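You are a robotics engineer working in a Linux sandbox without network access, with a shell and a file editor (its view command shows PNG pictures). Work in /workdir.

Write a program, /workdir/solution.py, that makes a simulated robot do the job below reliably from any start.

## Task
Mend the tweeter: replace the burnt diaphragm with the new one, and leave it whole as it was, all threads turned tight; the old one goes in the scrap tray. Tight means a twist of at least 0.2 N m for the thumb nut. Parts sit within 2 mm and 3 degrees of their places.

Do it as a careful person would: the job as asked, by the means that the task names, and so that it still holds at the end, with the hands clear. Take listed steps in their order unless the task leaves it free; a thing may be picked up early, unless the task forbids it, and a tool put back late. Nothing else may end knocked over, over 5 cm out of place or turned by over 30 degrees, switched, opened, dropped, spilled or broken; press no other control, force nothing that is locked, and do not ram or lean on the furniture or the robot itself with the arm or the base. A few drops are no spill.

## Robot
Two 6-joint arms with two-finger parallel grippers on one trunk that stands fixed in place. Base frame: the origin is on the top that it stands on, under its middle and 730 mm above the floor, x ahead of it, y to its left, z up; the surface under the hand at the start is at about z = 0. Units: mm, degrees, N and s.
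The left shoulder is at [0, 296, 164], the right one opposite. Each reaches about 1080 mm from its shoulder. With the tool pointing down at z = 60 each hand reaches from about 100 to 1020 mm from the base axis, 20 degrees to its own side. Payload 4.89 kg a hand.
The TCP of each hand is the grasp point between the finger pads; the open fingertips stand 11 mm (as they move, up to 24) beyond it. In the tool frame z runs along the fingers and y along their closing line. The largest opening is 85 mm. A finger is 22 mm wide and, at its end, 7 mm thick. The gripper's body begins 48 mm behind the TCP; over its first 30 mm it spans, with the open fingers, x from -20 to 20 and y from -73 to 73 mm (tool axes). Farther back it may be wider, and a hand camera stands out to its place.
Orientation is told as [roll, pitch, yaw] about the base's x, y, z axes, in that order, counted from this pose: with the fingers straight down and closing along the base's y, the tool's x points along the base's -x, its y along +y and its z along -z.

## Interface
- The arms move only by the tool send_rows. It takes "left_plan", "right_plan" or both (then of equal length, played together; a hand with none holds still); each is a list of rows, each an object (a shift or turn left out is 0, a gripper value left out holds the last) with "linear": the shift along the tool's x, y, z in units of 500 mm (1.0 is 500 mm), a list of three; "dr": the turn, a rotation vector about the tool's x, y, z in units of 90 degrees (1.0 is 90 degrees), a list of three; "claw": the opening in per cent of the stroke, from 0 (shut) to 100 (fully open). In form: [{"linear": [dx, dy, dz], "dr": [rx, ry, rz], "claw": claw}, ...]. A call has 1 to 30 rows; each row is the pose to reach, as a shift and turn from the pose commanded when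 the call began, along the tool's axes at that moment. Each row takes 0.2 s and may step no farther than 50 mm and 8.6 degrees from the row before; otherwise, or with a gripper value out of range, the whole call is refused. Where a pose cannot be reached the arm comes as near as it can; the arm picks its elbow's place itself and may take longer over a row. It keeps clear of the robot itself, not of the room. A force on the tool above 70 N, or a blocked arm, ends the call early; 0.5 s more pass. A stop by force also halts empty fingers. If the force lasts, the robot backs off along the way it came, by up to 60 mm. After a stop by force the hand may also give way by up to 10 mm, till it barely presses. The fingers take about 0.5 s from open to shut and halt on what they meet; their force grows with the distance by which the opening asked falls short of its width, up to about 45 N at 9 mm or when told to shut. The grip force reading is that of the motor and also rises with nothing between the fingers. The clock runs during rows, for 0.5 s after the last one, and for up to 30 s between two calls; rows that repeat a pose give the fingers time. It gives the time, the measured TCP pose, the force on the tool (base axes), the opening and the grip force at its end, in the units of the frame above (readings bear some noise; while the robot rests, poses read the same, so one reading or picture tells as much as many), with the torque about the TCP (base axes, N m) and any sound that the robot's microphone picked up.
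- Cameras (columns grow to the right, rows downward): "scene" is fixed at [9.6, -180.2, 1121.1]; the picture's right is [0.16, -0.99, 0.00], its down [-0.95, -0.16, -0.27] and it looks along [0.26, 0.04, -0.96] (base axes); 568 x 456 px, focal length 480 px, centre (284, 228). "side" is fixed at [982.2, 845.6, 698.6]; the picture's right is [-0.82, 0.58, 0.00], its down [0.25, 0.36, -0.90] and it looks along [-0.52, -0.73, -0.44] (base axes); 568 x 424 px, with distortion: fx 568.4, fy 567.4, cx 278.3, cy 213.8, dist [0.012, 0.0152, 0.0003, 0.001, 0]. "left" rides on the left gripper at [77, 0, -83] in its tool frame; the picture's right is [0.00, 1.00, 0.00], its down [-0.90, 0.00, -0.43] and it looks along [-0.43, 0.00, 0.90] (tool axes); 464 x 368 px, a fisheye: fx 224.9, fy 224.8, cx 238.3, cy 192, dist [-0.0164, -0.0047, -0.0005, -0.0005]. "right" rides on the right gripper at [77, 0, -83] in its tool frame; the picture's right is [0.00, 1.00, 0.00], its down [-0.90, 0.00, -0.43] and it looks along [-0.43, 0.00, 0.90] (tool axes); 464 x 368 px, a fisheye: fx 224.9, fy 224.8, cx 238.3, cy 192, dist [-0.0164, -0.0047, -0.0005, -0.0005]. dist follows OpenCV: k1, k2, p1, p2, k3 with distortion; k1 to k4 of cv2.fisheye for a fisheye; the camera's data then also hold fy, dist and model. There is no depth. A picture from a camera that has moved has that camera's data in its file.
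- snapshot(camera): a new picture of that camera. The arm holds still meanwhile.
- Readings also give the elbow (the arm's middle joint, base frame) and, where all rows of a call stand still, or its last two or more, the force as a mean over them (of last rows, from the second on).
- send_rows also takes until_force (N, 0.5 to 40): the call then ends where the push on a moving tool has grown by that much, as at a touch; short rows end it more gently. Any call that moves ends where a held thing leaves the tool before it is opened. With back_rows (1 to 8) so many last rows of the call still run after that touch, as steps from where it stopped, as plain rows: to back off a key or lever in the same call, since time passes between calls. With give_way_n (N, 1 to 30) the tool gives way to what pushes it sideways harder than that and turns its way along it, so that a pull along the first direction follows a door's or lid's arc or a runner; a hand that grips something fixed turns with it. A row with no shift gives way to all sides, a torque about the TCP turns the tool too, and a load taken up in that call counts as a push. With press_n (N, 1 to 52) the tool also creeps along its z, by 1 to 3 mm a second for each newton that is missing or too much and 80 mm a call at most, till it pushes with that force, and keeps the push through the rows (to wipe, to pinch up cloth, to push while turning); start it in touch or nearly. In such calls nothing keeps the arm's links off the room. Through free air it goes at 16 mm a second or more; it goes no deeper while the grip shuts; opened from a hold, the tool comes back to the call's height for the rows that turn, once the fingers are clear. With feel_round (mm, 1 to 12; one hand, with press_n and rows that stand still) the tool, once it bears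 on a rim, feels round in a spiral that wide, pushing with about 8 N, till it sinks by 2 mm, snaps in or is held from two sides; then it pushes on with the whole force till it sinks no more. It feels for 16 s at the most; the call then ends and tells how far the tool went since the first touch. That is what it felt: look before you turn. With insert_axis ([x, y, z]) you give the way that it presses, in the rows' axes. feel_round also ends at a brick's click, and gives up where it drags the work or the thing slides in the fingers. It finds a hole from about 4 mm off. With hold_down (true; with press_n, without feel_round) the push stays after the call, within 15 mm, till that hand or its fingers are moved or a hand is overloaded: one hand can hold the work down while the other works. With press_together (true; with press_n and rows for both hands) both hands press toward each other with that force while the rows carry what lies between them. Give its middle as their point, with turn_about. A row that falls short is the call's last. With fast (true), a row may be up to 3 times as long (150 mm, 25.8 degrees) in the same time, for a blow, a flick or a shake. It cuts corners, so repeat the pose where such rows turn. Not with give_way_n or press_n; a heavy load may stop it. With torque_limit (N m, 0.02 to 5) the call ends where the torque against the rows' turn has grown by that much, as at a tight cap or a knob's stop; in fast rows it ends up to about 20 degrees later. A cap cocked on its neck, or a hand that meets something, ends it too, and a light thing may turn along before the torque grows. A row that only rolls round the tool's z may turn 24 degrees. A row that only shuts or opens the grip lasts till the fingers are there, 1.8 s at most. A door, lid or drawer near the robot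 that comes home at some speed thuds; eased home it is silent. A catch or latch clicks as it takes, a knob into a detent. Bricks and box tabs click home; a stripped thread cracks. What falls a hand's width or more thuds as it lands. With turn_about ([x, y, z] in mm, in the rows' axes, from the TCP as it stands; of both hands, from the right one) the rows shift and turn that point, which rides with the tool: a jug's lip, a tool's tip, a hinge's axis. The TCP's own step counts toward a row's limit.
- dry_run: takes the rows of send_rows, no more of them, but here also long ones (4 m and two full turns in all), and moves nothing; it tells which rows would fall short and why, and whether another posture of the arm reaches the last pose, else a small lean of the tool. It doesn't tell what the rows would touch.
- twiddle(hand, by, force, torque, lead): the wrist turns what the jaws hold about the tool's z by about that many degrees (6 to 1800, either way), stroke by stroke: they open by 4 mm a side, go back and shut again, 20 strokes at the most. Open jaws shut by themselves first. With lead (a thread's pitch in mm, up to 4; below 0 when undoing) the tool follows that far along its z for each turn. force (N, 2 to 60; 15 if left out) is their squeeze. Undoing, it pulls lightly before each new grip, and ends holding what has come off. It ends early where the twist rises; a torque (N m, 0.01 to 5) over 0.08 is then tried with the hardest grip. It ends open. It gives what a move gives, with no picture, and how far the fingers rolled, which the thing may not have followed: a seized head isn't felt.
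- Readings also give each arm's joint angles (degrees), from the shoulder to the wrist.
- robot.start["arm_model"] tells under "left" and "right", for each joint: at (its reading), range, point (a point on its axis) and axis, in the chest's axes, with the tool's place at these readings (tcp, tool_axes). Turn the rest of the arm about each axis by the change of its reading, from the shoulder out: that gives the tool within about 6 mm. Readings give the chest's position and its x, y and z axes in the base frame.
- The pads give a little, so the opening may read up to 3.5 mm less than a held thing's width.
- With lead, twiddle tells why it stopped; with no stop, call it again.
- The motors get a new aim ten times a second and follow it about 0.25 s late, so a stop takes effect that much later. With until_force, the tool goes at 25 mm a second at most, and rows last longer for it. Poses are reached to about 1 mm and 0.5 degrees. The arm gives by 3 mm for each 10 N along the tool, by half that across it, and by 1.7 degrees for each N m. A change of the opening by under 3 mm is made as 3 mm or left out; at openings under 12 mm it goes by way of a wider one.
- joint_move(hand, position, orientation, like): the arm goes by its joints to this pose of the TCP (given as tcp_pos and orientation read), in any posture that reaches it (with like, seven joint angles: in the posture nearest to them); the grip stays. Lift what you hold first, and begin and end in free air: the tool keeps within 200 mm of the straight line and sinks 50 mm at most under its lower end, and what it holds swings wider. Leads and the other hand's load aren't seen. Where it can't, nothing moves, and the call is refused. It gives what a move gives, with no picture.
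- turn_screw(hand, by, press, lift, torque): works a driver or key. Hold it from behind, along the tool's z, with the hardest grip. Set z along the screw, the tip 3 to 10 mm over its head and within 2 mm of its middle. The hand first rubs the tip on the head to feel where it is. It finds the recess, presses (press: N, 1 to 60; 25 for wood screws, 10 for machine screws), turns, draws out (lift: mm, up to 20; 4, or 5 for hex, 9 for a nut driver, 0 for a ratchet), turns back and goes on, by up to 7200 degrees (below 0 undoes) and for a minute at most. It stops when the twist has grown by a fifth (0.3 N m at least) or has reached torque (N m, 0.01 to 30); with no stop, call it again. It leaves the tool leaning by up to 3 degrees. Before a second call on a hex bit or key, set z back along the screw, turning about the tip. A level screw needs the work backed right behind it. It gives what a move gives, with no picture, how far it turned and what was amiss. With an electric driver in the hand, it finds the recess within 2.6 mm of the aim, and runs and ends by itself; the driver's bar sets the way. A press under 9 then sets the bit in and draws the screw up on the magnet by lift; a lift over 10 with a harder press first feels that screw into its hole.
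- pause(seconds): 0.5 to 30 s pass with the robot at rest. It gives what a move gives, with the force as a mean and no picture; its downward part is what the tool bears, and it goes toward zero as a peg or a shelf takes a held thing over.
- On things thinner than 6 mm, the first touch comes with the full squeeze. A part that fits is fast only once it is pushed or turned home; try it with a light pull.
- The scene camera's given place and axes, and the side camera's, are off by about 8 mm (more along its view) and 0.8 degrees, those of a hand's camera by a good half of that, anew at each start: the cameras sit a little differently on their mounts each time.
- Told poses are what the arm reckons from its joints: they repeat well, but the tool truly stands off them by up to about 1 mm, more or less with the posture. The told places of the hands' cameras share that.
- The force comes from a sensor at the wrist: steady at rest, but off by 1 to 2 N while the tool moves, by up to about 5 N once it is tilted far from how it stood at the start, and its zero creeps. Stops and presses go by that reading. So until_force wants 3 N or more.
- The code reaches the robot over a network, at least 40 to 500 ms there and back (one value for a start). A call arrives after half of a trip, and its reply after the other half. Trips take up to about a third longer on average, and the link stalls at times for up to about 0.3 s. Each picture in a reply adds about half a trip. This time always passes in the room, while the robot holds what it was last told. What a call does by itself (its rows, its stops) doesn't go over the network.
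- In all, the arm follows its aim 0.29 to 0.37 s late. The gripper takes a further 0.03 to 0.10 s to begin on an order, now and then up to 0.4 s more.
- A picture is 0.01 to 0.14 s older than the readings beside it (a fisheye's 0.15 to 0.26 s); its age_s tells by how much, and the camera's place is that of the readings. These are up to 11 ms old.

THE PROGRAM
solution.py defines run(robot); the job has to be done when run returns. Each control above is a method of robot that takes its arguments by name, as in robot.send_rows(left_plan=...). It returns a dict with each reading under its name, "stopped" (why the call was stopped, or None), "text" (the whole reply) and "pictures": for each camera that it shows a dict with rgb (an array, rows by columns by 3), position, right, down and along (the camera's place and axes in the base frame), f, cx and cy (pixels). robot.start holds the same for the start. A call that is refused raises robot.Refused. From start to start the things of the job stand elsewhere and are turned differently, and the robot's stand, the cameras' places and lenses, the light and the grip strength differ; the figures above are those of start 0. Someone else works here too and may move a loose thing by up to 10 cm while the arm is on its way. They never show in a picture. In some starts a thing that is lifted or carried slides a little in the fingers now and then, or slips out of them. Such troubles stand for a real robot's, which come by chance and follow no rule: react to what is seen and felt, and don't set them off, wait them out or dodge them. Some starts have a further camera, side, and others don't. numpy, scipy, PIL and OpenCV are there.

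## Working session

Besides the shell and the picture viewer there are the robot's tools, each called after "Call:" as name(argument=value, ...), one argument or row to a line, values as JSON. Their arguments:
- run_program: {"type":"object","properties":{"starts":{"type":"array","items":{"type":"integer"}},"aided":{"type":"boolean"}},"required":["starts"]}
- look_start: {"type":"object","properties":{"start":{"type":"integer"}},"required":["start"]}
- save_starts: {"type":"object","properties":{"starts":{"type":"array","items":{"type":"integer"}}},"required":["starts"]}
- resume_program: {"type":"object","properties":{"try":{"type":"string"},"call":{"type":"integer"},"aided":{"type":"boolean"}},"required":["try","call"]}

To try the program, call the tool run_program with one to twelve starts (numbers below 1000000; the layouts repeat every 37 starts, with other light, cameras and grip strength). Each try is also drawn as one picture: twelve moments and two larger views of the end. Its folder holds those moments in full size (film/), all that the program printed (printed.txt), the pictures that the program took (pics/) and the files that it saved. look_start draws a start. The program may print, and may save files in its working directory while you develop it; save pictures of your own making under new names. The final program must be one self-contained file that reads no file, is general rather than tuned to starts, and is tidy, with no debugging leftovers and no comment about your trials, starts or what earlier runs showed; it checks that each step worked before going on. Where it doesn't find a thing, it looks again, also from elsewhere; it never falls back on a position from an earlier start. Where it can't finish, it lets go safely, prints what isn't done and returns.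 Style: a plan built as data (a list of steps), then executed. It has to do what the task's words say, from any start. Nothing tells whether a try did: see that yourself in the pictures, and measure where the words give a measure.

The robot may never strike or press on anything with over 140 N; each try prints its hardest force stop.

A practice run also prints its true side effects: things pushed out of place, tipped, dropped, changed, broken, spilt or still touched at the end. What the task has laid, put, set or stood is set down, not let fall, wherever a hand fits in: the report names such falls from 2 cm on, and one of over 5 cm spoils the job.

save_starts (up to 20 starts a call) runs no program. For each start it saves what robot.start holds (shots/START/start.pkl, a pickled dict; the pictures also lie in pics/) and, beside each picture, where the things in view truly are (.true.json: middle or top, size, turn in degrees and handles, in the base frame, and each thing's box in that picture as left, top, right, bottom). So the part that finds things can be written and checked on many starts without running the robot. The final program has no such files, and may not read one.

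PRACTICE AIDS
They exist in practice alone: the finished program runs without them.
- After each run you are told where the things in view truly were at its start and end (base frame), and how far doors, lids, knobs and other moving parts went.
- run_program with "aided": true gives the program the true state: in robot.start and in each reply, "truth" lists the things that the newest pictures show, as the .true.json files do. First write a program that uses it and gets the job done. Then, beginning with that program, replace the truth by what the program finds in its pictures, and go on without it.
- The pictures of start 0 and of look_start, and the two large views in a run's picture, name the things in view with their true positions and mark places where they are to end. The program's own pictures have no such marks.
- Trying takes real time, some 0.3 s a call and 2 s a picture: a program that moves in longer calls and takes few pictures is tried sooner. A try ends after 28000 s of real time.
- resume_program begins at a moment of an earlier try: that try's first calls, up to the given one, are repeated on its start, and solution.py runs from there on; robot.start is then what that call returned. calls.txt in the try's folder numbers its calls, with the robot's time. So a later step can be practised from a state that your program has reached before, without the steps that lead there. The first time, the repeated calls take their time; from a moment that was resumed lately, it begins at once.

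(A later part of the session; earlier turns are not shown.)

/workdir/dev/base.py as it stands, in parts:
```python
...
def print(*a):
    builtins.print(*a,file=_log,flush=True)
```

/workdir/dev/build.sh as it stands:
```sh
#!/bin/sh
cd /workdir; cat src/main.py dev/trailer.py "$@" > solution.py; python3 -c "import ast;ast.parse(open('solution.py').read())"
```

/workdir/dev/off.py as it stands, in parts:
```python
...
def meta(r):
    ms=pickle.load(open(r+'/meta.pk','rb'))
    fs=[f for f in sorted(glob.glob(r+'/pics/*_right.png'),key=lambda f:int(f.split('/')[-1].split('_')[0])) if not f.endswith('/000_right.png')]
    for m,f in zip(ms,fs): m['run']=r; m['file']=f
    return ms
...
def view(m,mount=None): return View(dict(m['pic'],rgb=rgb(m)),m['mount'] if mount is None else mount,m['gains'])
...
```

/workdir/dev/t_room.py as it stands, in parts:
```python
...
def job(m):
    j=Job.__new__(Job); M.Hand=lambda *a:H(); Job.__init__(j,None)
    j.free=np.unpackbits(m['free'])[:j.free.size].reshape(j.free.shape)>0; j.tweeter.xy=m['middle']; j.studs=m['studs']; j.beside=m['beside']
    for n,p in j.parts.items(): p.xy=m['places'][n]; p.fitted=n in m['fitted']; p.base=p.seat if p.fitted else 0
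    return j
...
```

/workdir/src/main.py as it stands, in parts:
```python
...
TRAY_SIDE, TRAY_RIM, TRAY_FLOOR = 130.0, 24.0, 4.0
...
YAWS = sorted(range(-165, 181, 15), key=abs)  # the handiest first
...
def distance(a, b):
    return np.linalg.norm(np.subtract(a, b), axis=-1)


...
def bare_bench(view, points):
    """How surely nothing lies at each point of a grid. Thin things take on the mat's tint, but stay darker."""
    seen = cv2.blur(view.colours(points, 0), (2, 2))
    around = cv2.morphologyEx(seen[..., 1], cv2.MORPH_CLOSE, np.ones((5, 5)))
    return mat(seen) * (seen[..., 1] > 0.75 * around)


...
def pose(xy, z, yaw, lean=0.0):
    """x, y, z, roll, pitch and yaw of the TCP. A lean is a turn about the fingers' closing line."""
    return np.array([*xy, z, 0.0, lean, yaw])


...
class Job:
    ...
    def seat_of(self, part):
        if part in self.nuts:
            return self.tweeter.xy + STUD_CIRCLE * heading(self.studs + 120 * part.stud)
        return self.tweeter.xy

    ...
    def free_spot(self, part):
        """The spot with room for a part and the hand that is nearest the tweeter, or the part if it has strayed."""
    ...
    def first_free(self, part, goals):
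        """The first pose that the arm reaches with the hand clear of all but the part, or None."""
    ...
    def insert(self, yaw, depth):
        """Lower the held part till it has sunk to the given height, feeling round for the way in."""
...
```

```bash
cd /workdir && sed -n 860,1342p src/main.py
```

```text
    def clear_spot(self, part):
        """A spot for a part that is in easy reach, and seen to be free just now."""
        for _ in range(ATTEMPTS):
            spot = self.free_spot(part)
            if not all(self.hand.reachable([self.above(spot, TRAVEL_HEIGHT), pose(spot, part.hold - 5, 0)])):
                self.free &= distance(self.bench, spot) > 4
                continue
            clear = bare_bench(self.look_at(spot), self.bench) > 0.3
            clear |= distance(self.bench, part.xy) < 1.4 * part.shapes[0].size + 10
            needed = distance(self.bench, spot) < part.radius + 8
            if clear[needed].mean() > 0.97:
                return spot
            self.free &= clear | ~needed
        raise Trouble(f"there is no free spot for the {part.name}")

    # Handling parts

    def holds(self, part):
        """Whether a part still keeps the fingers apart, even if it has slid in them."""
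        return self.hand.width > part.width - SQUEEZE + 2

    def check_held(self):
        if not self.holds(self.held):
            raise Trouble(f"the {self.held.name} slipped out of the fingers")

    def squeeze(self, part):
        self.hand.grip(part.width - SQUEEZE)
        if abs(self.hand.width - part.width) > 3.5:
            raise Trouble(f"the fingers don't have the {part.name}")

    def loosen_grip(self, part):
        self.hand.grip(part.width + (9 if part in self.nuts else 12))

    def first_free(self, part, goals):
        """The first pose that the arm reaches with the hand clear of all but the part, or None."""
        obstacles, body = self.obstacles(part), hand_points(part.width, part.width + OPENING)
        for goal in goals:
            points = goal[:3] + body @ tool_axes(goal).T
            ground = np.maximum(floor(obstacles, points[:, :2], margin=2.5), least_height(points[:, 0]))
            if (points[:, 2] > ground + 1).all() and all(self.hand.reachable([goal + np.r_[120 * UP, 0, 0, 0], goal])):
                return goal
        return None

    def reach_for(self, part, yaw):
        """Put the open fingers round an upright part."""
        hand = self.hand
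        hand.grip(part.width + OPENING)
        hand.travel(pose(part.xy, TRAVEL_HEIGHT, yaw))
        over = pose(part.xy, part.base + part.tall + FINGERTIP + 6, yaw)
        hand.move(over)
        hand.settle(over, within=0.5)
        if not (part.fitted and part in self.nuts):  # which don't stand out against the cover
            if part.look.find(self.snapshot(), part.xy, 3, part.base) is None:
                raise Trouble(f"the {part.name} has moved")
        if hand.feel(part.base + part.hold, 3, 5):
            raise Trouble(f"a finger met something at the {part.name}")

    def close_on(self, part, underside, axis=UP):
        """Grip a part, and note how it sits in the hand."""
        self.squeeze(part)
        self.held = part
        self.underside, self.upward = self.hand.point_at(underside), tool_axes(self.hand.now).T @ axis
        self.underside[1] = self.upward[1] = 0  # the fingers centre and align it

    def grasp(self, part, yaw):
        self.reach_for(part, yaw)
        self.close_on(part, np.r_[part.xy, part.base])

    def carried_height(self):
        """How high the held part's underside is."""
        return self.hand.place_of(self.underside)[2]

    def carry(self, xy, yaw, lean=0.0):
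        """Take the held part to a place, no higher than it takes to pass over what is on the way."""
        part, hand = self.held, self.hand
        part.fitted = False
        path = np.r_[[hand.aim], hand.line(pose(xy, hand.aim[2], yaw, lean), 15)]
        places = path[:, :2]
        top = max([STUD_TOP] + [other.seat + other.tall for other in self.parts.values() if other.fitted])
        beneath = floor(self.obstacles(part), places, part.radius + 25).clip(TRAY_RIM, top)
        beneath[distance(places, self.tweeter.xy) < STUD_CIRCLE + BODY_RADIUS] = top
        if part.astray:  # it may swing, and the hand may lean
            beneath[:] = top + part.radius
        heights = beneath + 8 + np.linalg.norm(self.underside)
        heights[0] = max(heights[0], hand.aim[2])
        path[:, 2] = (heights - distance(places[:, None], places)).max(1)
        hand.rise(min(hand.aim[2] + 18, path[0, 2]), step=4)
        hand.rise(path[0, 2], step=15)
        hand.go(path[1:])
        self.check_held()

    def release(self, part, base):
        self.hand.ease()
        part.xy, part.base = self.hand.place_of(self.underside)[:2], base
        self.loosen_grip(part)
        self.held = None
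        self.hand.rise(self.hand.z + 25, step=8)

    def set_down(self, xy, base):
        """Put the held part down, as nearly upright as the hand can lean."""
        part, hand = self.held, self.hand
        skew = np.degrees(np.arctan2(self.upward[0], -self.upward[2]))
        lean = np.clip(skew, *LEANS) if part.astray else 0

        def hovering(gap, yaw):
            axes = tool_axes(pose(xy, 0, yaw, lean))
            middle = axes @ (self.underside + self.upward * part.tall / 2)
            return pose(xy - middle[:2], base + gap - part.shapes[0].lowest(middle, axes @ self.upward), yaw, lean)

        gaps = (5, 10, 15)  # the fingertips may come down with the part, or a little before it
        goal = self.first_free(part, (hovering(gap, yaw) for gap, yaw in product(gaps, YAWS)))
        if goal is None:
            self.free &= distance(self.bench, xy) > part.radius
            raise Trouble(f"the hand has no room to put the {part.name} down")
        goal[2] -= gaps[0]
        self.carry(goal[:2], goal[5], lean)
        hand.move(hand.altered(min(hand.aim[2], goal[2] + 45)), step=15)
        if not hand.feel(goal[2] + 8, 5, 4):
            hand.feel(goal[2] - 15, 1.2, 3)
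        self.check_held()
        if hand.z > goal[2] + 15 and not part.astray:
            self.free &= distance(self.bench, xy) > part.radius
            raise Trouble(f"something is in the way of the {part.name}")
        self.release(part, base)
        part.astray = abs(skew - lean) > 10
        if not part.astray:
            self.confirm(part, self.look_at(part.xy), 10)

    def between_studs(self):
        """A yaw at which the fingers pass between the studs."""
        for yaw in sorted(wrap(self.studs, 60) + np.array([-60, 0, 60]), key=abs):
            if all(self.hand.reachable([pose(self.tweeter.xy, z, yaw) for z in (TRAVEL_HEIGHT, 70)])):
                return yaw
        raise Trouble("the hand can't reach into the tweeter")

    def take(self, part):
        """Get a part into the hand, on the tweeter or where it was left."""
        if not part.fitted:
            view = self.look_at(part.xy)
            self.confirm(part, view, 10)
            goal = self.first_free(part, (pose(part.xy, part.base + part.hold + 3, yaw) for yaw in YAWS))
            if goal is None:
                part.astray = True
                raise Trouble(f"the hand has no room at the {part.name}")
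            self.grasp(part, goal[5])
            if part is self.cover:
                self.holes = threefold([view], part.xy, [HOLE_MARKS] * 3) - self.hand.yaw
        elif part in self.nuts:
            self.unscrew(part)
        else:
            self.locate_tweeter()
            self.grasp(part, self.between_studs())

    def park(self, part):
        spot = self.clear_spot(part)
        self.take(part)
        self.set_down(spot, 0)

    def grips(self, part, lie):
        """Poses with the fingers across a part as it lies, the handiest for standing it up first."""
        toward = np.degrees(np.arctan2(lie.axis[1], lie.axis[0]))
        yaws = [*YAWS, toward, wrap(toward + 180, 360)]
        spot = lie.middle + lie.axis * (part.hold - PAD - part.tall / 2)
        ground, body = floor(self.obstacles(part), spot[:2]), hand_points(part.width, part.width)
        rated = []
        for lean in np.arange(LEANS[0], LEANS[1] + 1, 5):
            lowest = spot[2] + ((body - PAD * UP) @ tool_axes(pose((0, 0), 0, 0, lean))[2]).min()
            rises = np.unique((max(ground + 1.5 - lowest, 0) + np.array([0, 2, 6])).clip(0, 11))
            for yaw, rise, aside in product(yaws, rises, (0, -6, 6)):
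                skew = wrap(lean - np.degrees(np.arctan2(lie.axis[:2] @ heading(yaw), lie.axis[2])), 360)
                cant = np.degrees(abs(lie.axis[:2] @ heading(yaw + 90)))  # which the closing fingers have to undo
                if abs(skew) < part.askew and cant < 15:
                    goal = pose(spot[:2] + aside * heading(yaw), spot[2] + rise, yaw, lean)
                    goal[:3] -= PAD * tool_axes(goal)[:, 2]
                    left_over = abs(skew - np.clip(skew, *LEANS))
                    misses = sum(abs(wrap(yaw - missed, 360)) < 40 for missed in self.missed)
                    rated.append((300 * left_over**0.5 + (skew**2 + lean**2 / 2) / 30 + cant**2 / 4
                                  + 8 * (rise + abs(aside)) + abs(yaw) / 30 + 200 * misses, goal))
        return [goal for _, goal in sorted(rated, key=lambda pair: pair[0])]

    def pick_up(self, part, lie, goal):
        hand = self.hand
        self.missed.append(goal[5])
        hand.grip(part.width + OPENING)
        hand.rise(max(TRAVEL_HEIGHT + 20, goal[2] + 60))
        hand.move(np.r_[goal[:2], hand.aim[2], goal[3:]])
        hand.move(hand.altered(goal[2] + 60))
        if hand.feel(goal[2], 3, 5):
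            if hand.z > goal[2] + 6:
                raise Trouble(f"a finger met something at the {part.name}")
            hand.rise(hand.z + 2)
        self.close_on(part, lie.middle - lie.axis * part.tall / 2, lie.axis)
        self.missed.clear()

    def make_way(self, part):
        """Move the part that stands nearest to a strayed one further off."""
        gaps = {other: distance(other.xy, part.xy) - other.room - part.radius for other in self.parts.values()
                if other.base == 0 and not other.astray}
        if min(gaps.values(), default=BERTH) > BERTH - 5:
            raise Trouble(f"the hand has no room for the {part.name}")
        self.park(min(gaps, key=gaps.get))

    def retrieve(self, part):
        """Take a strayed part to a free spot, and turn it upright or some way towards it."""
        lie = self.search(part)
        part.xy = lie.middle[:2]
        if part is self.burnt:  # which goes straight to its tray, either way up
            lie = lie._replace(axis=lie.axis * np.copysign(1, lie.axis[2]))
            self.locate_scrap_tray()
            spot, base = self.scrap_tray.xy, TRAY_FLOOR
            there = self.scrap_tray.contains(part)
        else:
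            spot, base = self.clear_spot(part), 0
            there = distance(spot, part.xy) < 4 and lie.axis[2] > 0.98
        if there and lie.middle[2] < base + part.tall / 2 + 5:
            part.base, part.astray = base, False
            return
        goal = self.first_free(part, self.grips(part, lie))
        if goal is None:
            return self.make_way(part)
        self.pick_up(part, lie, goal)
        self.set_down(spot, base)

    def insert(self, yaw, depth):
        """Lower the held part till it has sunk to the given height, feeling round for the way in."""
        part, hand, hold = self.held, self.hand, self.underside[2]
        xy = self.seat_of(part) + self.lead
        self.carry(xy, yaw)
        hover = part.entry + 8 + hold
        if hand.feel(hover + 3, 5, 4):
            self.check_held()
            raise Trouble(f"the {part.name} met something on its way in")
        offsets = grid(0, 3, 0.1)
        chance = 1 / (1 + distance(offsets, 0) ** 2) ** 2  # that the way in lies at each offset
        for _ in range(POKES):
            likeliest = offsets.reshape(-1, 2)[gaussian_filter(chance, 3).argmax()]
            hand.settle(pose(xy + likeliest, hover, yaw), self.underside)
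            hand.feel(depth - 3 + hold, 1, 3)
            if self.carried_height() < (part.entry + depth) / 2:
                hand.feel(depth - 3 + hold, 0.7, 3)
            self.check_held()
            felt = hand.place_of(self.underside)[:2] - xy
            if abs(self.carried_height() - depth) < 1.4:
                self.lead = self.lead + felt / 3
                return
            if not depth < self.carried_height() < part.entry + 1.8:
                break
            chance *= 1 - 0.9 * np.exp(-(distance(offsets, felt) / 0.6) ** 4)
            hover = part.entry + 3 + hold
            hand.rise(hover, step=3)
        raise Trouble(f"the {part.name} doesn't go in")

    # Turning nuts

    def on_thread(self):
        """Whether the gripped nut resists a light pull."""
        hand = self.hand
        z = hand.aim[2]
        pulled = hand.feel(z + 5, 0.7, 4)
        if pulled:
            hand.move(hand.altered(z))
        return pulled

    def unscrew(self, nut):
        hand = self.hand
        self.locate_tweeter()
        hand.travel(pose(nut.xy, TRAVEL_HEIGHT, 0))
        first, last = hand.free_yaws(nut.xy, nut.seat + nut.hold)
        self.reach_for(nut, first)
        start, turns = hand.aim[2], 0.0
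        while turns < THREAD_TURNS + 4:
            self.squeeze(nut)
            turns += (last - first) / 360
            z = start + THREAD_PITCH * min(turns, THREAD_TURNS + 0.5)
            hand.roll(last, z)
            if turns > THREAD_TURNS and not self.on_thread():
                self.held, self.underside, self.upward = nut, nut.hold * UP, -UP
                return
            self.loosen_grip(nut)
            hand.roll(first, z)
        raise Trouble(f"{nut.name} doesn't come off")

    def screw_on(self, nut):
        hand = self.hand
        self.carry(self.seat_of(nut), 0)
        last, first = hand.free_yaws(self.seat_of(nut), nut.seat + nut.hold)
        self.insert(np.clip(0, min(last + 60, first), first), nut.seat + THREAD_TURNS * THREAD_PITCH)
        self.held, nut.fitted, nut.base, nut.xy = None, True, nut.seat, self.seat_of(nut)
        start, turns = hand.aim[2], 0.0
        while turns < THREAD_TURNS + 3:
            begun = hand.yaw
            z = start - THREAD_PITCH * min(turns + (begun - last) / 360, THREAD_TURNS)
            snug = hand.roll(last, z, torque_limit=SNUG_TWIST)
            turns += (begun - hand.yaw) / 360
            self.loosen_grip(nut)
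            if snug:
                hand.aim[5] = hand.yaw  # the wrist springs back after a stop
                break
            hand.roll(first, z)
            self.squeeze(nut)
        if abs(turns - THREAD_TURNS) > 1.5:
            raise Trouble(f"{nut.name} didn't run down its thread")
        hand.roll(first, hand.aim[2])
        self.twist_tight(nut, last)

    def twist_tight(self, nut, last):
        """With the open fingers round a nut, turn it in small steps till it resists enough."""
        hand = self.hand
        hand.rest()
        slack, most = hand.twist, 0.0
        self.squeeze(nut)
        for _ in range(30):
            hand.roll(hand.aim[5] - 2, hand.aim[2])
            most = max(most, hand.twist - slack)
            if most > AIMED_TWIST or hand.yaw < last + 2:
                break
        self.loosen_grip(nut)
        hand.rise(TRAVEL_HEIGHT, step=15)
        if most < TIGHT_TWIST:
            raise Trouble(f"{nut.name} isn't tight")

    # The steps

    def swing_left_arm_aside(self):
        left = Hand(self.robot, "left")
        left.rise(SURVEY_HEIGHT + 10)
        out = left.aim[:2] - left.foot
        turn = left.senses[0] * (-110 - left.joints[0])
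        begun = np.degrees(np.arctan2(out[1], out[0]))
        left.follow([pose(left.foot + np.interp(share, (0, 1), (np.hypot(*out), 480))
                          * heading(begun + turn * share), left.aim[2], left.aim[5] + turn * share)
                     for share in np.linspace(0, 1, int(abs(turn) / 4) + 2)[1:]])
        if distance(left.now[:2], BENCH_MIDDLE) < 600:
            raise Trouble("the left arm is still in the way")

    def survey(self):
        """Map the free bench, and note where the tweeter, the new diaphragm and the tray are."""
        self.hand.rise(SURVEY_HEIGHT)
        self.gains = np.ones(3)
        self.gains = white_balance(self.look_at(BENCH_MIDDLE, SURVEY_HEIGHT))
        for point in VANTAGE_POINTS[:2]:
            view = self.look_at(np.array(point), SURVEY_HEIGHT)
            self.free |= bare_bench(view, self.bench) > 0.5
            for thing in (self.cover, self.new, self.scrap_tray):
                found = thing.look.find(view, BENCH_MIDDLE, BENCH_REACH, thing.base)
                thing.xy = thing.xy if found is None else found
        self.locate(self.cover)

    def calibrate(self):
        """Find how the camera sits on the hand, from many views of the cover's bullseye."""
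        cover, z = self.cover, self.cover.seat + BULLSEYE.height
        self.locate(cover)
        views, sightings = [], []
        for offset, height, yaw in CALIBRATION_POSES:
            goal = pose(cover.xy + offset, height, yaw)
            if self.hand.reachable([goal])[0]:
                self.hand.move(goal)
                view = self.snapshot()
                found = BULLSEYE.find(view, cover.xy, 25, cover.seat)
                if found is not None:
                    views.append(view)
                    sightings.append(view.pixel(found, z))
        if len(views) < 5:
            raise Trouble("the cover was seen too seldom")
        self.mount, self.tweeter.xy = fit_mount(views, sightings, cover.xy, z)
        self.studs = threefold(views, self.tweeter.xy, [NUT_MARKS] * 3)
        eye = self.locate_tweeter().eye
        self.beside = self.hand.now[:2] - eye[:2]

    def remove(self, part):
        if part.fitted:
            self.park(part)

    def scrap(self, part):
        tray = self.scrap_tray
        self.locate_scrap_tray()
        if not tray.contains(part):
            self.take(part)
            self.set_down(tray.xy, TRAY_FLOOR)
            self.locate_scrap_tray()
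        if not tray.contains(part):
            raise Trouble(f"the {part.name} isn't in the tray")

    def refit(self, part):
        self.locate_tweeter()
        yaw = self.between_studs()
        self.take(part)
        if part in self.nuts:
            return self.screw_on(part)
        self.insert(wrap(self.studs - self.holes, 120) if part is self.cover else yaw, part.seat)
        self.release(part, part.seat)
        part.fitted = True
        self.confirm(part, self.locate_tweeter(), 2)

    def check_tight(self, nut):
        self.locate_tweeter()
        self.hand.travel(pose(nut.xy, TRAVEL_HEIGHT, 0))
        last, first = self.hand.free_yaws(nut.xy, nut.seat + nut.hold)
        self.reach_for(nut, np.clip(30, min(last + 60, first), first))
        self.twist_tight(nut, last)

    def withdraw(self):
        self.hand.rise(SURVEY_HEIGHT)
        self.hand.grip(STROKE)

    # After trouble

    def let_go(self):
        """Put down what is held, and get the hand clear."""
        part, hand = self.held, self.hand
        if part is not None and self.holds(part):
            self.set_down(self.free_spot(part), 0)
        elif part is not None:
            part.xy, part.fitted, part.astray = hand.now[:2], False, True
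            self.held = None
        if hand.z < TRAVEL_HEIGHT - 25:
            hand.grip(hand.width + 10)
        hand.rise(TRAVEL_HEIGHT, step=15)

    def give_up(self):
        """Let go for good: on a free spot or, failing that, on what lies beneath the hand."""
        if attempt(self, Job.let_go) and self.held is not None:
            self.hand.feel(0, 2, 3)
            self.hand.ease()
            self.held = None
            self.let_go()

    def tidy_up(self):
        """Empty the hand, and stand every strayed part upright on the bench."""
        self.let_go()
        for part in self.parts.values():
            for _ in range(ATTEMPTS):
                if part.astray:
                    self.retrieve(part)
            if part.astray:
                raise Trouble(f"the {part.name} won't stand up")


NUT_NAMES = ["nut 1", "nut 2", "nut 3"]

# Each step: what it is, the method that does it, and the part that it is done to.
PLAN = [
    ("swing the left arm aside", Job.swing_left_arm_aside, None),
    ("survey the bench", Job.survey, None),
    ("calibrate the camera", Job.calibrate, None),
    ("find the new diaphragm", Job.locate_spares, None),
    ("find the scrap tray", Job.locate_scrap_tray, None),
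    *[(f"take off {name}", Job.remove, name) for name in NUT_NAMES],
    ("take off the cover", Job.remove, "cover"),
    ("take out the ring", Job.remove, "ring"),
    ("put the burnt diaphragm in the scrap tray", Job.scrap, "burnt diaphragm"),
    ("fit the new diaphragm", Job.refit, "new diaphragm"),
    ("put the ring back", Job.refit, "ring"),
    ("put the cover back", Job.refit, "cover"),
    *[(f"screw on {name}", Job.refit, name) for name in NUT_NAMES],
    *[(f"check that {name} is tight", Job.check_tight, name) for name in NUT_NAMES],
    ("take the hand away", Job.withdraw, None),
]


def attempt(job, action, *parts):
    """Do one action; returns what went wrong, or None."""
    try:
        action(job, *parts)
    except (Trouble, job.robot.Refused) as trouble:
        return trouble
    return None


def run(robot):
    job = Job(robot)
    for index, (_, action, name) in enumerate(PLAN):
        parts = [job.parts[name]] if name else []
        for _ in range(ATTEMPTS):
            trouble = attempt(job, Job.tidy_up) or attempt(job, action, *parts)
            if trouble is None:
                break
        else:
            attempt(job, Job.give_up)
            print(f"Stopped: {trouble}.")
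            print("Not done: " + "; ".join(title for title, _, _ in PLAN[index:]) + ".")
            return
```

```bash
cd /workdir && cat dev/t_margin.py; echo ------; cat dev/t_grips2.py; echo ------; cat dev/trailer.py; echo ------; cat dev/sum.py; echo -----; cat dev/t_final.py; awk 'length>120' src/main.py
```

```text
import sys; sys.path.insert(0,'/workdir/dev')
from t_room import *
rows=[]
for r in sorted(r for b in ('019','020','022','023','024','025') for r in glob.glob(f'runs/{b}_*')):
    ms=meta(r); m=[m for m in ms if m['step'].startswith(('remove','x_'))][0]
    sv=[m for m in ms if m['step']=='survey'][1:3]
    def fresh():
        j=job(m); j.free[:]=False
        for s in sv: j.free|=mat(cv2.blur(view(s).colours(j.bench,0),(2,2)))>0.5
        for p in j.parts.values():
            if p.fitted: p.xy=j.seat_of(p)
        return j
    j0=fresh(); free=j0.free.copy(); best=None
    for extra in range(0,40,4):
        j=job(m); j.free=free.copy()
        for p in j.parts.values():
            if p.fitted: p.xy=j.seat_of(p)
            p.room+=extra
        try:
            ds=[]
            for p in (*j.nuts,j.cover,j.ring):
                p.xy=j.free_spot(p); p.fitted=False; p.base=0; ds.append(int(distance(p.xy,j.tweeter.xy)))
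        except Trouble as e: break
        if extra==0: d0=ds
        best=extra
    rows.append((best if best is not None else -1,r[5:],int(r[-4:].lstrip('t'))%37,round(free.mean(),2),d0))
for x in sorted(rows)[:14]: print(x)
print(len(rows))
------
import sys; sys.path.insert(0,'/workdir/dev')
from t_room import *
import time
def full(r):
    ms=meta(r); j=job(ms[-1])
    for m in ms:
        for t in m['truth'] or []:
            if t['name']=='scrap tray': j.scrap_tray.xy=np.array(t['centre'][:2],float); j.scrap_tray.corner=t['yaw']+45
            if t['name']=='white spares tray': j.spares_tray.xy=np.array(t['centre'][:2],float); j.spares_tray.corner=t['yaw']+45
    return j
for r,name,mid,a in ((1054,'nut 3',[319,-169.7,11],[-0.06,0.96,0.27]),(1059,'ring',[313,-97,65.3],[0.23,0.28,0.93])):
    j=full('runs/024_start%d'%r); p=j.parts[name]; p.astray=True
    t=time.time(); g=j.grips(p,Lie(1,np.array(mid,float),unit(np.array(a)))); t1=time.time(); goal=j.first_free(p,g)
    print(name,len(g),goal,'idx',None if goal is None else [i for i,x in enumerate(g) if x is goal],'%.1f %.1f'%(t1-t,time.time()-t1))
------


# ================================================================ development logging
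import pickle as _pk, time as _time, functools as _ft, traceback as _tb
np.set_printoptions(precision=2, suppress=True, linewidth=250)
_f = open('log.txt', 'w'); _S = dict(call=0, t=0.0, t0=_time.time(), stack=[], job=None, step='', last=None); _meta = []
def _log(*a):
    print('%4d %6.1f %5.0f' % (_S['call'], _S['t'], _time.time() - _S['t0']), '  ' * len(_S['stack']), *a, file=_f, flush=True)
def _fmt(x):
    if isinstance(x, Thing): return x.name
    if isinstance(x, (float, np.floating)): return '%.2f' % x
    if isinstance(x, View): return 'view'
    if hasattr(x, 'gi_frame'): return 'gen'
    if isinstance(x, list) and len(x) > 20: return 'list%d' % len(x)
    if isinstance(x, (list, tuple)): return '[' + ' '.join(_fmt(y) for y in x[:6]) + ']'
    return str(x)
def _state():
    l = _S['last']
    return 'A%s ' % np.round(_S['job'].hand.aim - _S['job'].hand.now, 1)[[0, 1, 2, 5]] + 'P%s O%s F%s T%s w%.1f gf%.0f' % (l['right_tcp_pos'], l['right_orientation'], l.get('right_mean force', l['right_ft_force']), l['right_wrist_torque'], l['right_grip_width'], l['right_finger_force'])
class _Spy:
    def __init__(s, r): s.r = r; s.start = r.start; s.Refused = r.Refused
    def __getattr__(s, n):
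        def call(**kw):
            _S['call'] += 1
            try: rep = getattr(s.r, n)(**kw)
            except s.Refused as e:
                _log('REFUSED', n, e); raise
            if 'right_tcp_pos' in rep:
                _S['last'] = rep; _S['t'] = rep['time']
                known = ('left_', 'right_', 'chest', 'time', 'right joints', 'left joints')
                extra = [l for l in rep['text'].split('\n') if not l.startswith(known)]
                if extra: _log('  !', ' | '.join(extra)[:300])
            if n == 'dry_run' and 'every row' not in rep['text']: _log('  dry', rep['text'][:200])
            if n == 'snapshot':
                j = _S['job']; pic = {k: v for k, v in rep['pictures']['right'].items() if k != 'rgb'}
                _meta.append(dict(call=_S['call'], step=_S['step'], stack=list(_S['stack']), pic=pic, truth=rep.get('truth'), mount=j.mount, gains=j.gains, pos=j.hand.now[:3], axes=tool_axes(j.hand.now), now=j.hand.now, aim=j.hand.aim, beside=j.beside, free=np.packbits(j.free), yaw=j.hand.yaw, held=j.held and j.held.name, underside=j.underside, middle=j.tweeter.xy, studs=j.studs, fitted=[p.name for p in j.parts.values() if p.fitted], places={p.name: p.xy for p in j.parts.values()}))
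                _pk.dump(_meta, open('meta.pk', 'wb'))
                if rep.get('truth'):
                    _log('  truth', ' '.join('%s%s/%d/%d' % (t['name'].split()[-1][:5] if 'burnt' not in t['name'] else 'burnt', [int(v) for v in t['centre']], t['yaw'], t['tilt']) for t in rep['truth'] if 'centre' in t and 'yaw' in t and not any(w in t['name'] for w in ('leaflet', 'tray'))).replace(', ', ','))
            return rep
        return call
def _watch(cls, name, enter=False, state=False):
    fn = getattr(cls, name)
    @_ft.wraps(fn)
    def w(self, *a, **kw):
        head = name + '(' + ', '.join(_fmt(x) for x in a) + ')'
        if enter: _log(head); _S['stack'].append(head)
        try: r = fn(self, *a, **kw)
        except Trouble as e:
            _log('TROUBLE in', name, e, _state()); raise
        finally:
            if enter: _S['stack'].pop()
        if state: _log(head, '->', _fmt(r), _state())
        return r
    setattr(cls, name, w)
for _n in ('settle', 'feel', 'roll', 'grip', 'rest', 'free_yaws'): _watch(Hand, _n, state=True)
for _n in ('locate', 'locate_tweeter', 'reach_for', 'set_down', 'insert', 'twist_tight', 'clear_spot', 'unscrew', 'screw_on', 'retrieve', 'carry', 'make_way'): _watch(Job, _n, enter=True)
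_watch(Job, 'search', enter=True, state=True)
for _n in ('on_thread', 'free_spot', 'between_studs', 'first_free', 'release'): _watch(Job, _n, state=True)
_find = Round.find
def _find2(self, view, around, reach, base):
    r = _find(self, view, around, reach, base)
    pts = grid(around, np.add(reach, self.bands[-1][0]), 1); m = self.match(view, pts, base); m[(abs(pts - around) > reach).any(-1)] = 0
    _log('  find', self.cue.__name__, self.bands[0][0], 'base', base, 'score %.2f' % m.max(), r, None if r is None else r - around)
    _meta[-1].setdefault('finds', []).append((self.cue.__name__, base, np.array(around), r, float(m.max())))
    return r
Round.find = _find2
_fit = Solid.fit
def _fit2(self, views, guess, obstacles):
    r = _fit(self, views, guess, obstacles)
    _log('  fit', self.cue.__name__, self.tilts, len(views), 'guess', guess, '-> %.2f' % r.match, r.middle, 'tilt %.0f toward %.0f' % (np.degrees(np.arccos(r.axis[2])), np.degrees(np.arctan2(r.axis[1], r.axis[0]))))
    return r
Solid.fit = _fit2
def _fn(name):
    fn = globals()[name]
    def w(*a):
        r = fn(*a); _log('  ' + name, _fmt(r)); return r
    globals()[name] = w
for _n in ('threefold', 'fourfold', 'fit_mount', 'white_balance'): _fn(_n)
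_close_on = Job.close_on
def _close_on2(self, part, *a):
    _close_on(self, part, *a); _log('underside', self.underside, 'upward', self.upward)
Job.close_on = _close_on2
_attempt = attempt
def attempt(job, action, *parts):
    _S['job'] = job; _S['step'] = action.__name__ + ''.join(' ' + p.name for p in parts)
    if action is not Job.tidy_up or job.held or any(p.astray for p in job.parts.values()):
        _log('=====', _S['step'], 'middle', job.tweeter.xy, 'studs', job.studs, 'lead', job.lead)
    r = _attempt(job, action, *parts)
    if r is not None: _log('FAILED', r)
    return r
_run = run
def run(robot):
    _S['last'] = robot.start
    try: _run(_Spy(robot))
    except Exception:
        _log(_tb.format_exc()); raise
    _log('END')
------
import sys,glob,re
for r in sorted(glob.glob('runs/%s_*'%sys.argv[1])):
    if len(sys.argv)>2 and not any(r.endswith('start'+a) for a in sys.argv[2:]): continue
    L=open(r+'/log.txt').read().split('\n'); step=''; pokes={}; ev=[]; tw=[]; most=None
    for n,l in enumerate(L,1):
        m=re.search(r'===== (.*?) middle',l)
        if m: step=m[1]
        if 'settle(' in l and step.startswith('refit') and l.count('[')>6 and re.search(r'settle\(\[[^\]]*\], \[',l): pokes[step[6:]]=pokes.get(step[6:],0)+1
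        if 'FAILED' in l or 'DROPPED' in l or 'REFUSED' in l or 'Traceback' in l or ('  !' in l and 'as much as was asked' not in l and 'torque grew' not in l and 'twist' not in l):
            ev.append('   L%d t%s [%s] %s'%(n,l.split()[1],step,re.sub(r'\s+',' ',l[18:])[:230]))
    print(r[5:],'pokes',' '.join('%s:%d'%(k.replace(' ','')[:4],v) for k,v in pokes.items()), L[-2][:20]); 
    for e in ev[:int(__import__('os').environ.get('N',8))]: print(e)
-----
import sys,json; sys.path.insert(0,'/workdir/dev')
from off import *
ims=[];lab=[]
for r in sorted(glob.glob(f'runs/{sys.argv[1]}_*')):
    fs=sorted(glob.glob(r+'/pics/*_right.png'),key=lambda f:int(f.split('/')[-1].split('_')[0]))[1:]
    js=[json.load(open(f[:-4]+'.json')) for f in fs]
    snaps=[l.split() for l in open(r+'/calls.txt') if 'snapshot' in l]
    pos=np.array([j['position'] for j in js])
    high=[i for i in range(18,len(fs)) if pos[i,2]>300]
    print(r[4:],len(fs),len(snaps),'high views:',[(i,snaps[i][1]) for i in high if i-1 not in high])
    # the last view from above the tweeter that has no cover on
    mid=pos[-2,:2]; last=None
    for i in range(len(fs)):
        if distance(pos[i,:2],mid)<12 and 240<pos[i,2]<270:
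            v=View(dict({k:np.array(x) if isinstance(x,list) else x for k,x in js[i].items()},rgb=cv2.imread(fs[i])[:,:,::-1]),np.zeros(6),np.ones(3))
            if v.colours(spokes(mid,np.array([36.]))[0],48).mean()>1.15*v.colours(spokes(mid,np.array([85.]))[0],0).mean() and BULLSEYE.find(v,mid,15,48) is None: last=v
    ims.append(last.colours(grid(mid,75,0.5),60)[::-1,::-1] if last else np.zeros((301,301,3))); lab.append(r.split('start')[1])
mont(ims,4,'v/m1.png',lab)
```

```bash
cd /workdir && cat dev/t_room.py; echo -----; cat dev/t_thin.py; ls runs | wc -l; df -h /workdir | tail -1
```

```text
import sys; sys.path.insert(0,'/workdir/dev')
from off import *
class H:
    foot=np.array([60,-420.])
    def reachable(s,p): return [True]*len(p)
def job(m):
    j=Job.__new__(Job); M.Hand=lambda *a:H(); Job.__init__(j,None)
    j.free=np.unpackbits(m['free'])[:j.free.size].reshape(j.free.shape)>0; j.tweeter.xy=m['middle']; j.studs=m['studs']; j.beside=m['beside']
    for n,p in j.parts.items(): p.xy=m['places'][n]; p.fitted=n in m['fitted']; p.base=p.seat if p.fitted else 0
    return j
if __name__=='__main__':
  for r,name,mid,ax in ((1048,'ring',[254,-82,7],[0,0,1]),(1049,'ring',[238,-97,25],None),(1043,'burnt diaphragm',[190,-7,28],None)):
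    m=meta('runs/023_start%d'%r)[-1]; j=job(m); print(r,j.tweeter.xy,{n:np.round(p.xy) for n,p in j.parts.items()})
    l=[x for x in open('runs/023_start%d/log.txt'%r) if 'search(%s) ->'%name in x][-1]; print(l[18:130])
    print([x[18:90] for x in open('runs/023_start%d/log.txt'%r) if ' dry ' in x][-2:])
-----
import sys; sys.path.insert(0,'/workdir/dev')
from t_room import *
ims=[];lab=[];cov=[]
for r in sorted(r for b in ('019','020','022','023','024','025','027') for r in glob.glob(f'runs/{b}_*')):
    ms=meta(r); sv=[m for m in ms if m['step']=='survey'][1:3]
    b=grid(BENCH_MIDDLE,BENCH_REACH,4); old=np.zeros(b.shape[:2],bool); new=old.copy()
    for s in sv:
        v=view(s); old|=mat(cv2.blur(v.colours(b,0),(2,2)))>0.5; new|=bare_bench(v,b)>0.5
    key=(abs(b[...,0]-70)<30)&(abs(b[...,1]-290)<50)
    cov.append((int((~new&key).sum()),int((~old&key).sum()),int((old&~new&~key).sum()),r[5:],gam(v.colours(b,0))*np.where(old,1,0.4)[...,None]*np.where(old&~new,0,1)[...,None]+(old&~new)[...,None]*np.array([255,0,255])))
cov.sort(key=lambda c:c[0]); print('key cells new/old',[c[:2] for c in cov[:10]],[c[:2] for c in cov[-3:]])
pick=cov[:3]+sorted(cov,key=lambda c:-c[2])[:3]; print([c[:4] for c in pick])
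mont([c[4][::-1,::-1] for c in pick],2,'v/m1.png',[c[3] for c in pick],3)
171
/dev/vda        252G  5.9G   76G   8% /
```

```bash
cd /workdir && cat > dev/t_margin3.py <<'E'
import sys; sys.path.insert(0,'/workdir/dev')
from t_room import *
def trays(j,ms):
    for m in ms:
        for t in m['truth'] or []:
            if t['name']=='scrap tray': j.scrap_tray.xy=np.array(t['centre'][:2],float); j.scrap_tray.corner=t['yaw']+45
            if t['name']=='white spares tray': j.spares_tray.xy=np.array(t['centre'][:2],float); j.spares_tray.corner=t['yaw']+45
rows=[]; yaws=[]
for r in sorted(r for b in ('019','020','022','023','024','025','027') for r in glob.glob(f'runs/{b}_*')):
    ms=meta(r); m=[m for m in ms if m['step'].startswith(('remove','x_'))][0]
    sv=[m for m in ms if m['step']=='survey'][1:3]
    j=job(m); free=np.zeros_like(j.free)
    for s in sv: free|=bare_bench(view(s),j.bench)>0.5
    best=None
    for extra in range(0,40,4):
        j=job(m); j.free=free.copy(); trays(j,ms); j.new.base=TRAY_FLOOR
        for p in j.parts.values():
            if p.fitted: p.xy=j.seat_of(p)
            p.room+=extra
        try:
            ds=[]
            for p in (*j.nuts,j.cover,j.ring):
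                p.xy=j.free_spot(p); p.fitted=False; p.base=0; ds.append(int(distance(p.xy,j.tweeter.xy)))
        except Trouble as e: break
        if extra==0:
            d0=ds
            if j.scrap_tray.xy is not None and j.spares_tray.xy is not None:
                j.burnt.xy=j.scrap_tray.xy; j.burnt.base=4; j.burnt.fitted=False
                y=[]
                for p in (j.new,j.ring,j.cover,*j.nuts):
                    g=j.first_free(p,(pose(p.xy,p.base+p.hold+3,yaw) for yaw in YAWS)); y.append(None if g is None else int(g[5]))
                    p.xy=j.seat_of(p); p.base=p.seat; p.fitted=True
                yaws.append((r[5:],y))
        best=extra
    rows.append((best if best is not None else -1,r[5:],int(r.split('start')[1])%37,round(free.mean(),2),d0))
for x in sorted(rows)[:12]: print(x)
print(len(rows),len(yaws)); print([y for y in yaws if any(v!=0 for v in y[1])])
E
OMP_NUM_THREADS=1 python3 dev/t_margin3.py
```

```text
(8, '022_start1028', 29, np.float64(0.76), [144, 144, 145, 143, 163])
(12, '025_start1065', 29, np.float64(0.76), [144, 143, 145, 143, 162])
(12, '027_start1065', 29, np.float64(0.76), [144, 143, 145, 143, 162])
(16, '019_start1000', 1, np.float64(0.77), [144, 146, 145, 172, 255])
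(16, '019_start1022', 23, np.float64(0.75), [143, 143, 143, 160, 219])
(16, '019_start999', 0, np.float64(0.76), [143, 144, 150, 143, 178])
(16, '020_start1017', 18, np.float64(0.76), [143, 143, 145, 383, 145])
(16, '024_start1054', 18, np.float64(0.76), [143, 143, 144, 371, 144])
(16, '024_start1061', 25, np.float64(0.76), [143, 144, 144, 175, 377])
(16, '025_start1054', 18, np.float64(0.76), [143, 144, 144, 371, 397])
(16, '025_start1066', 30, np.float64(0.76), [148, 144, 143, 143, 157])
(16, '027_start1074', 1, np.float64(0.76), [144, 143, 144, 175, 254])
84 84
[('023_start1047', [0, 15, 0, 0, 0, 0])]
```

```bash
cd /workdir && sh dev/build.sh && wc -l solution.py
```

```text
1440 solution.py
```

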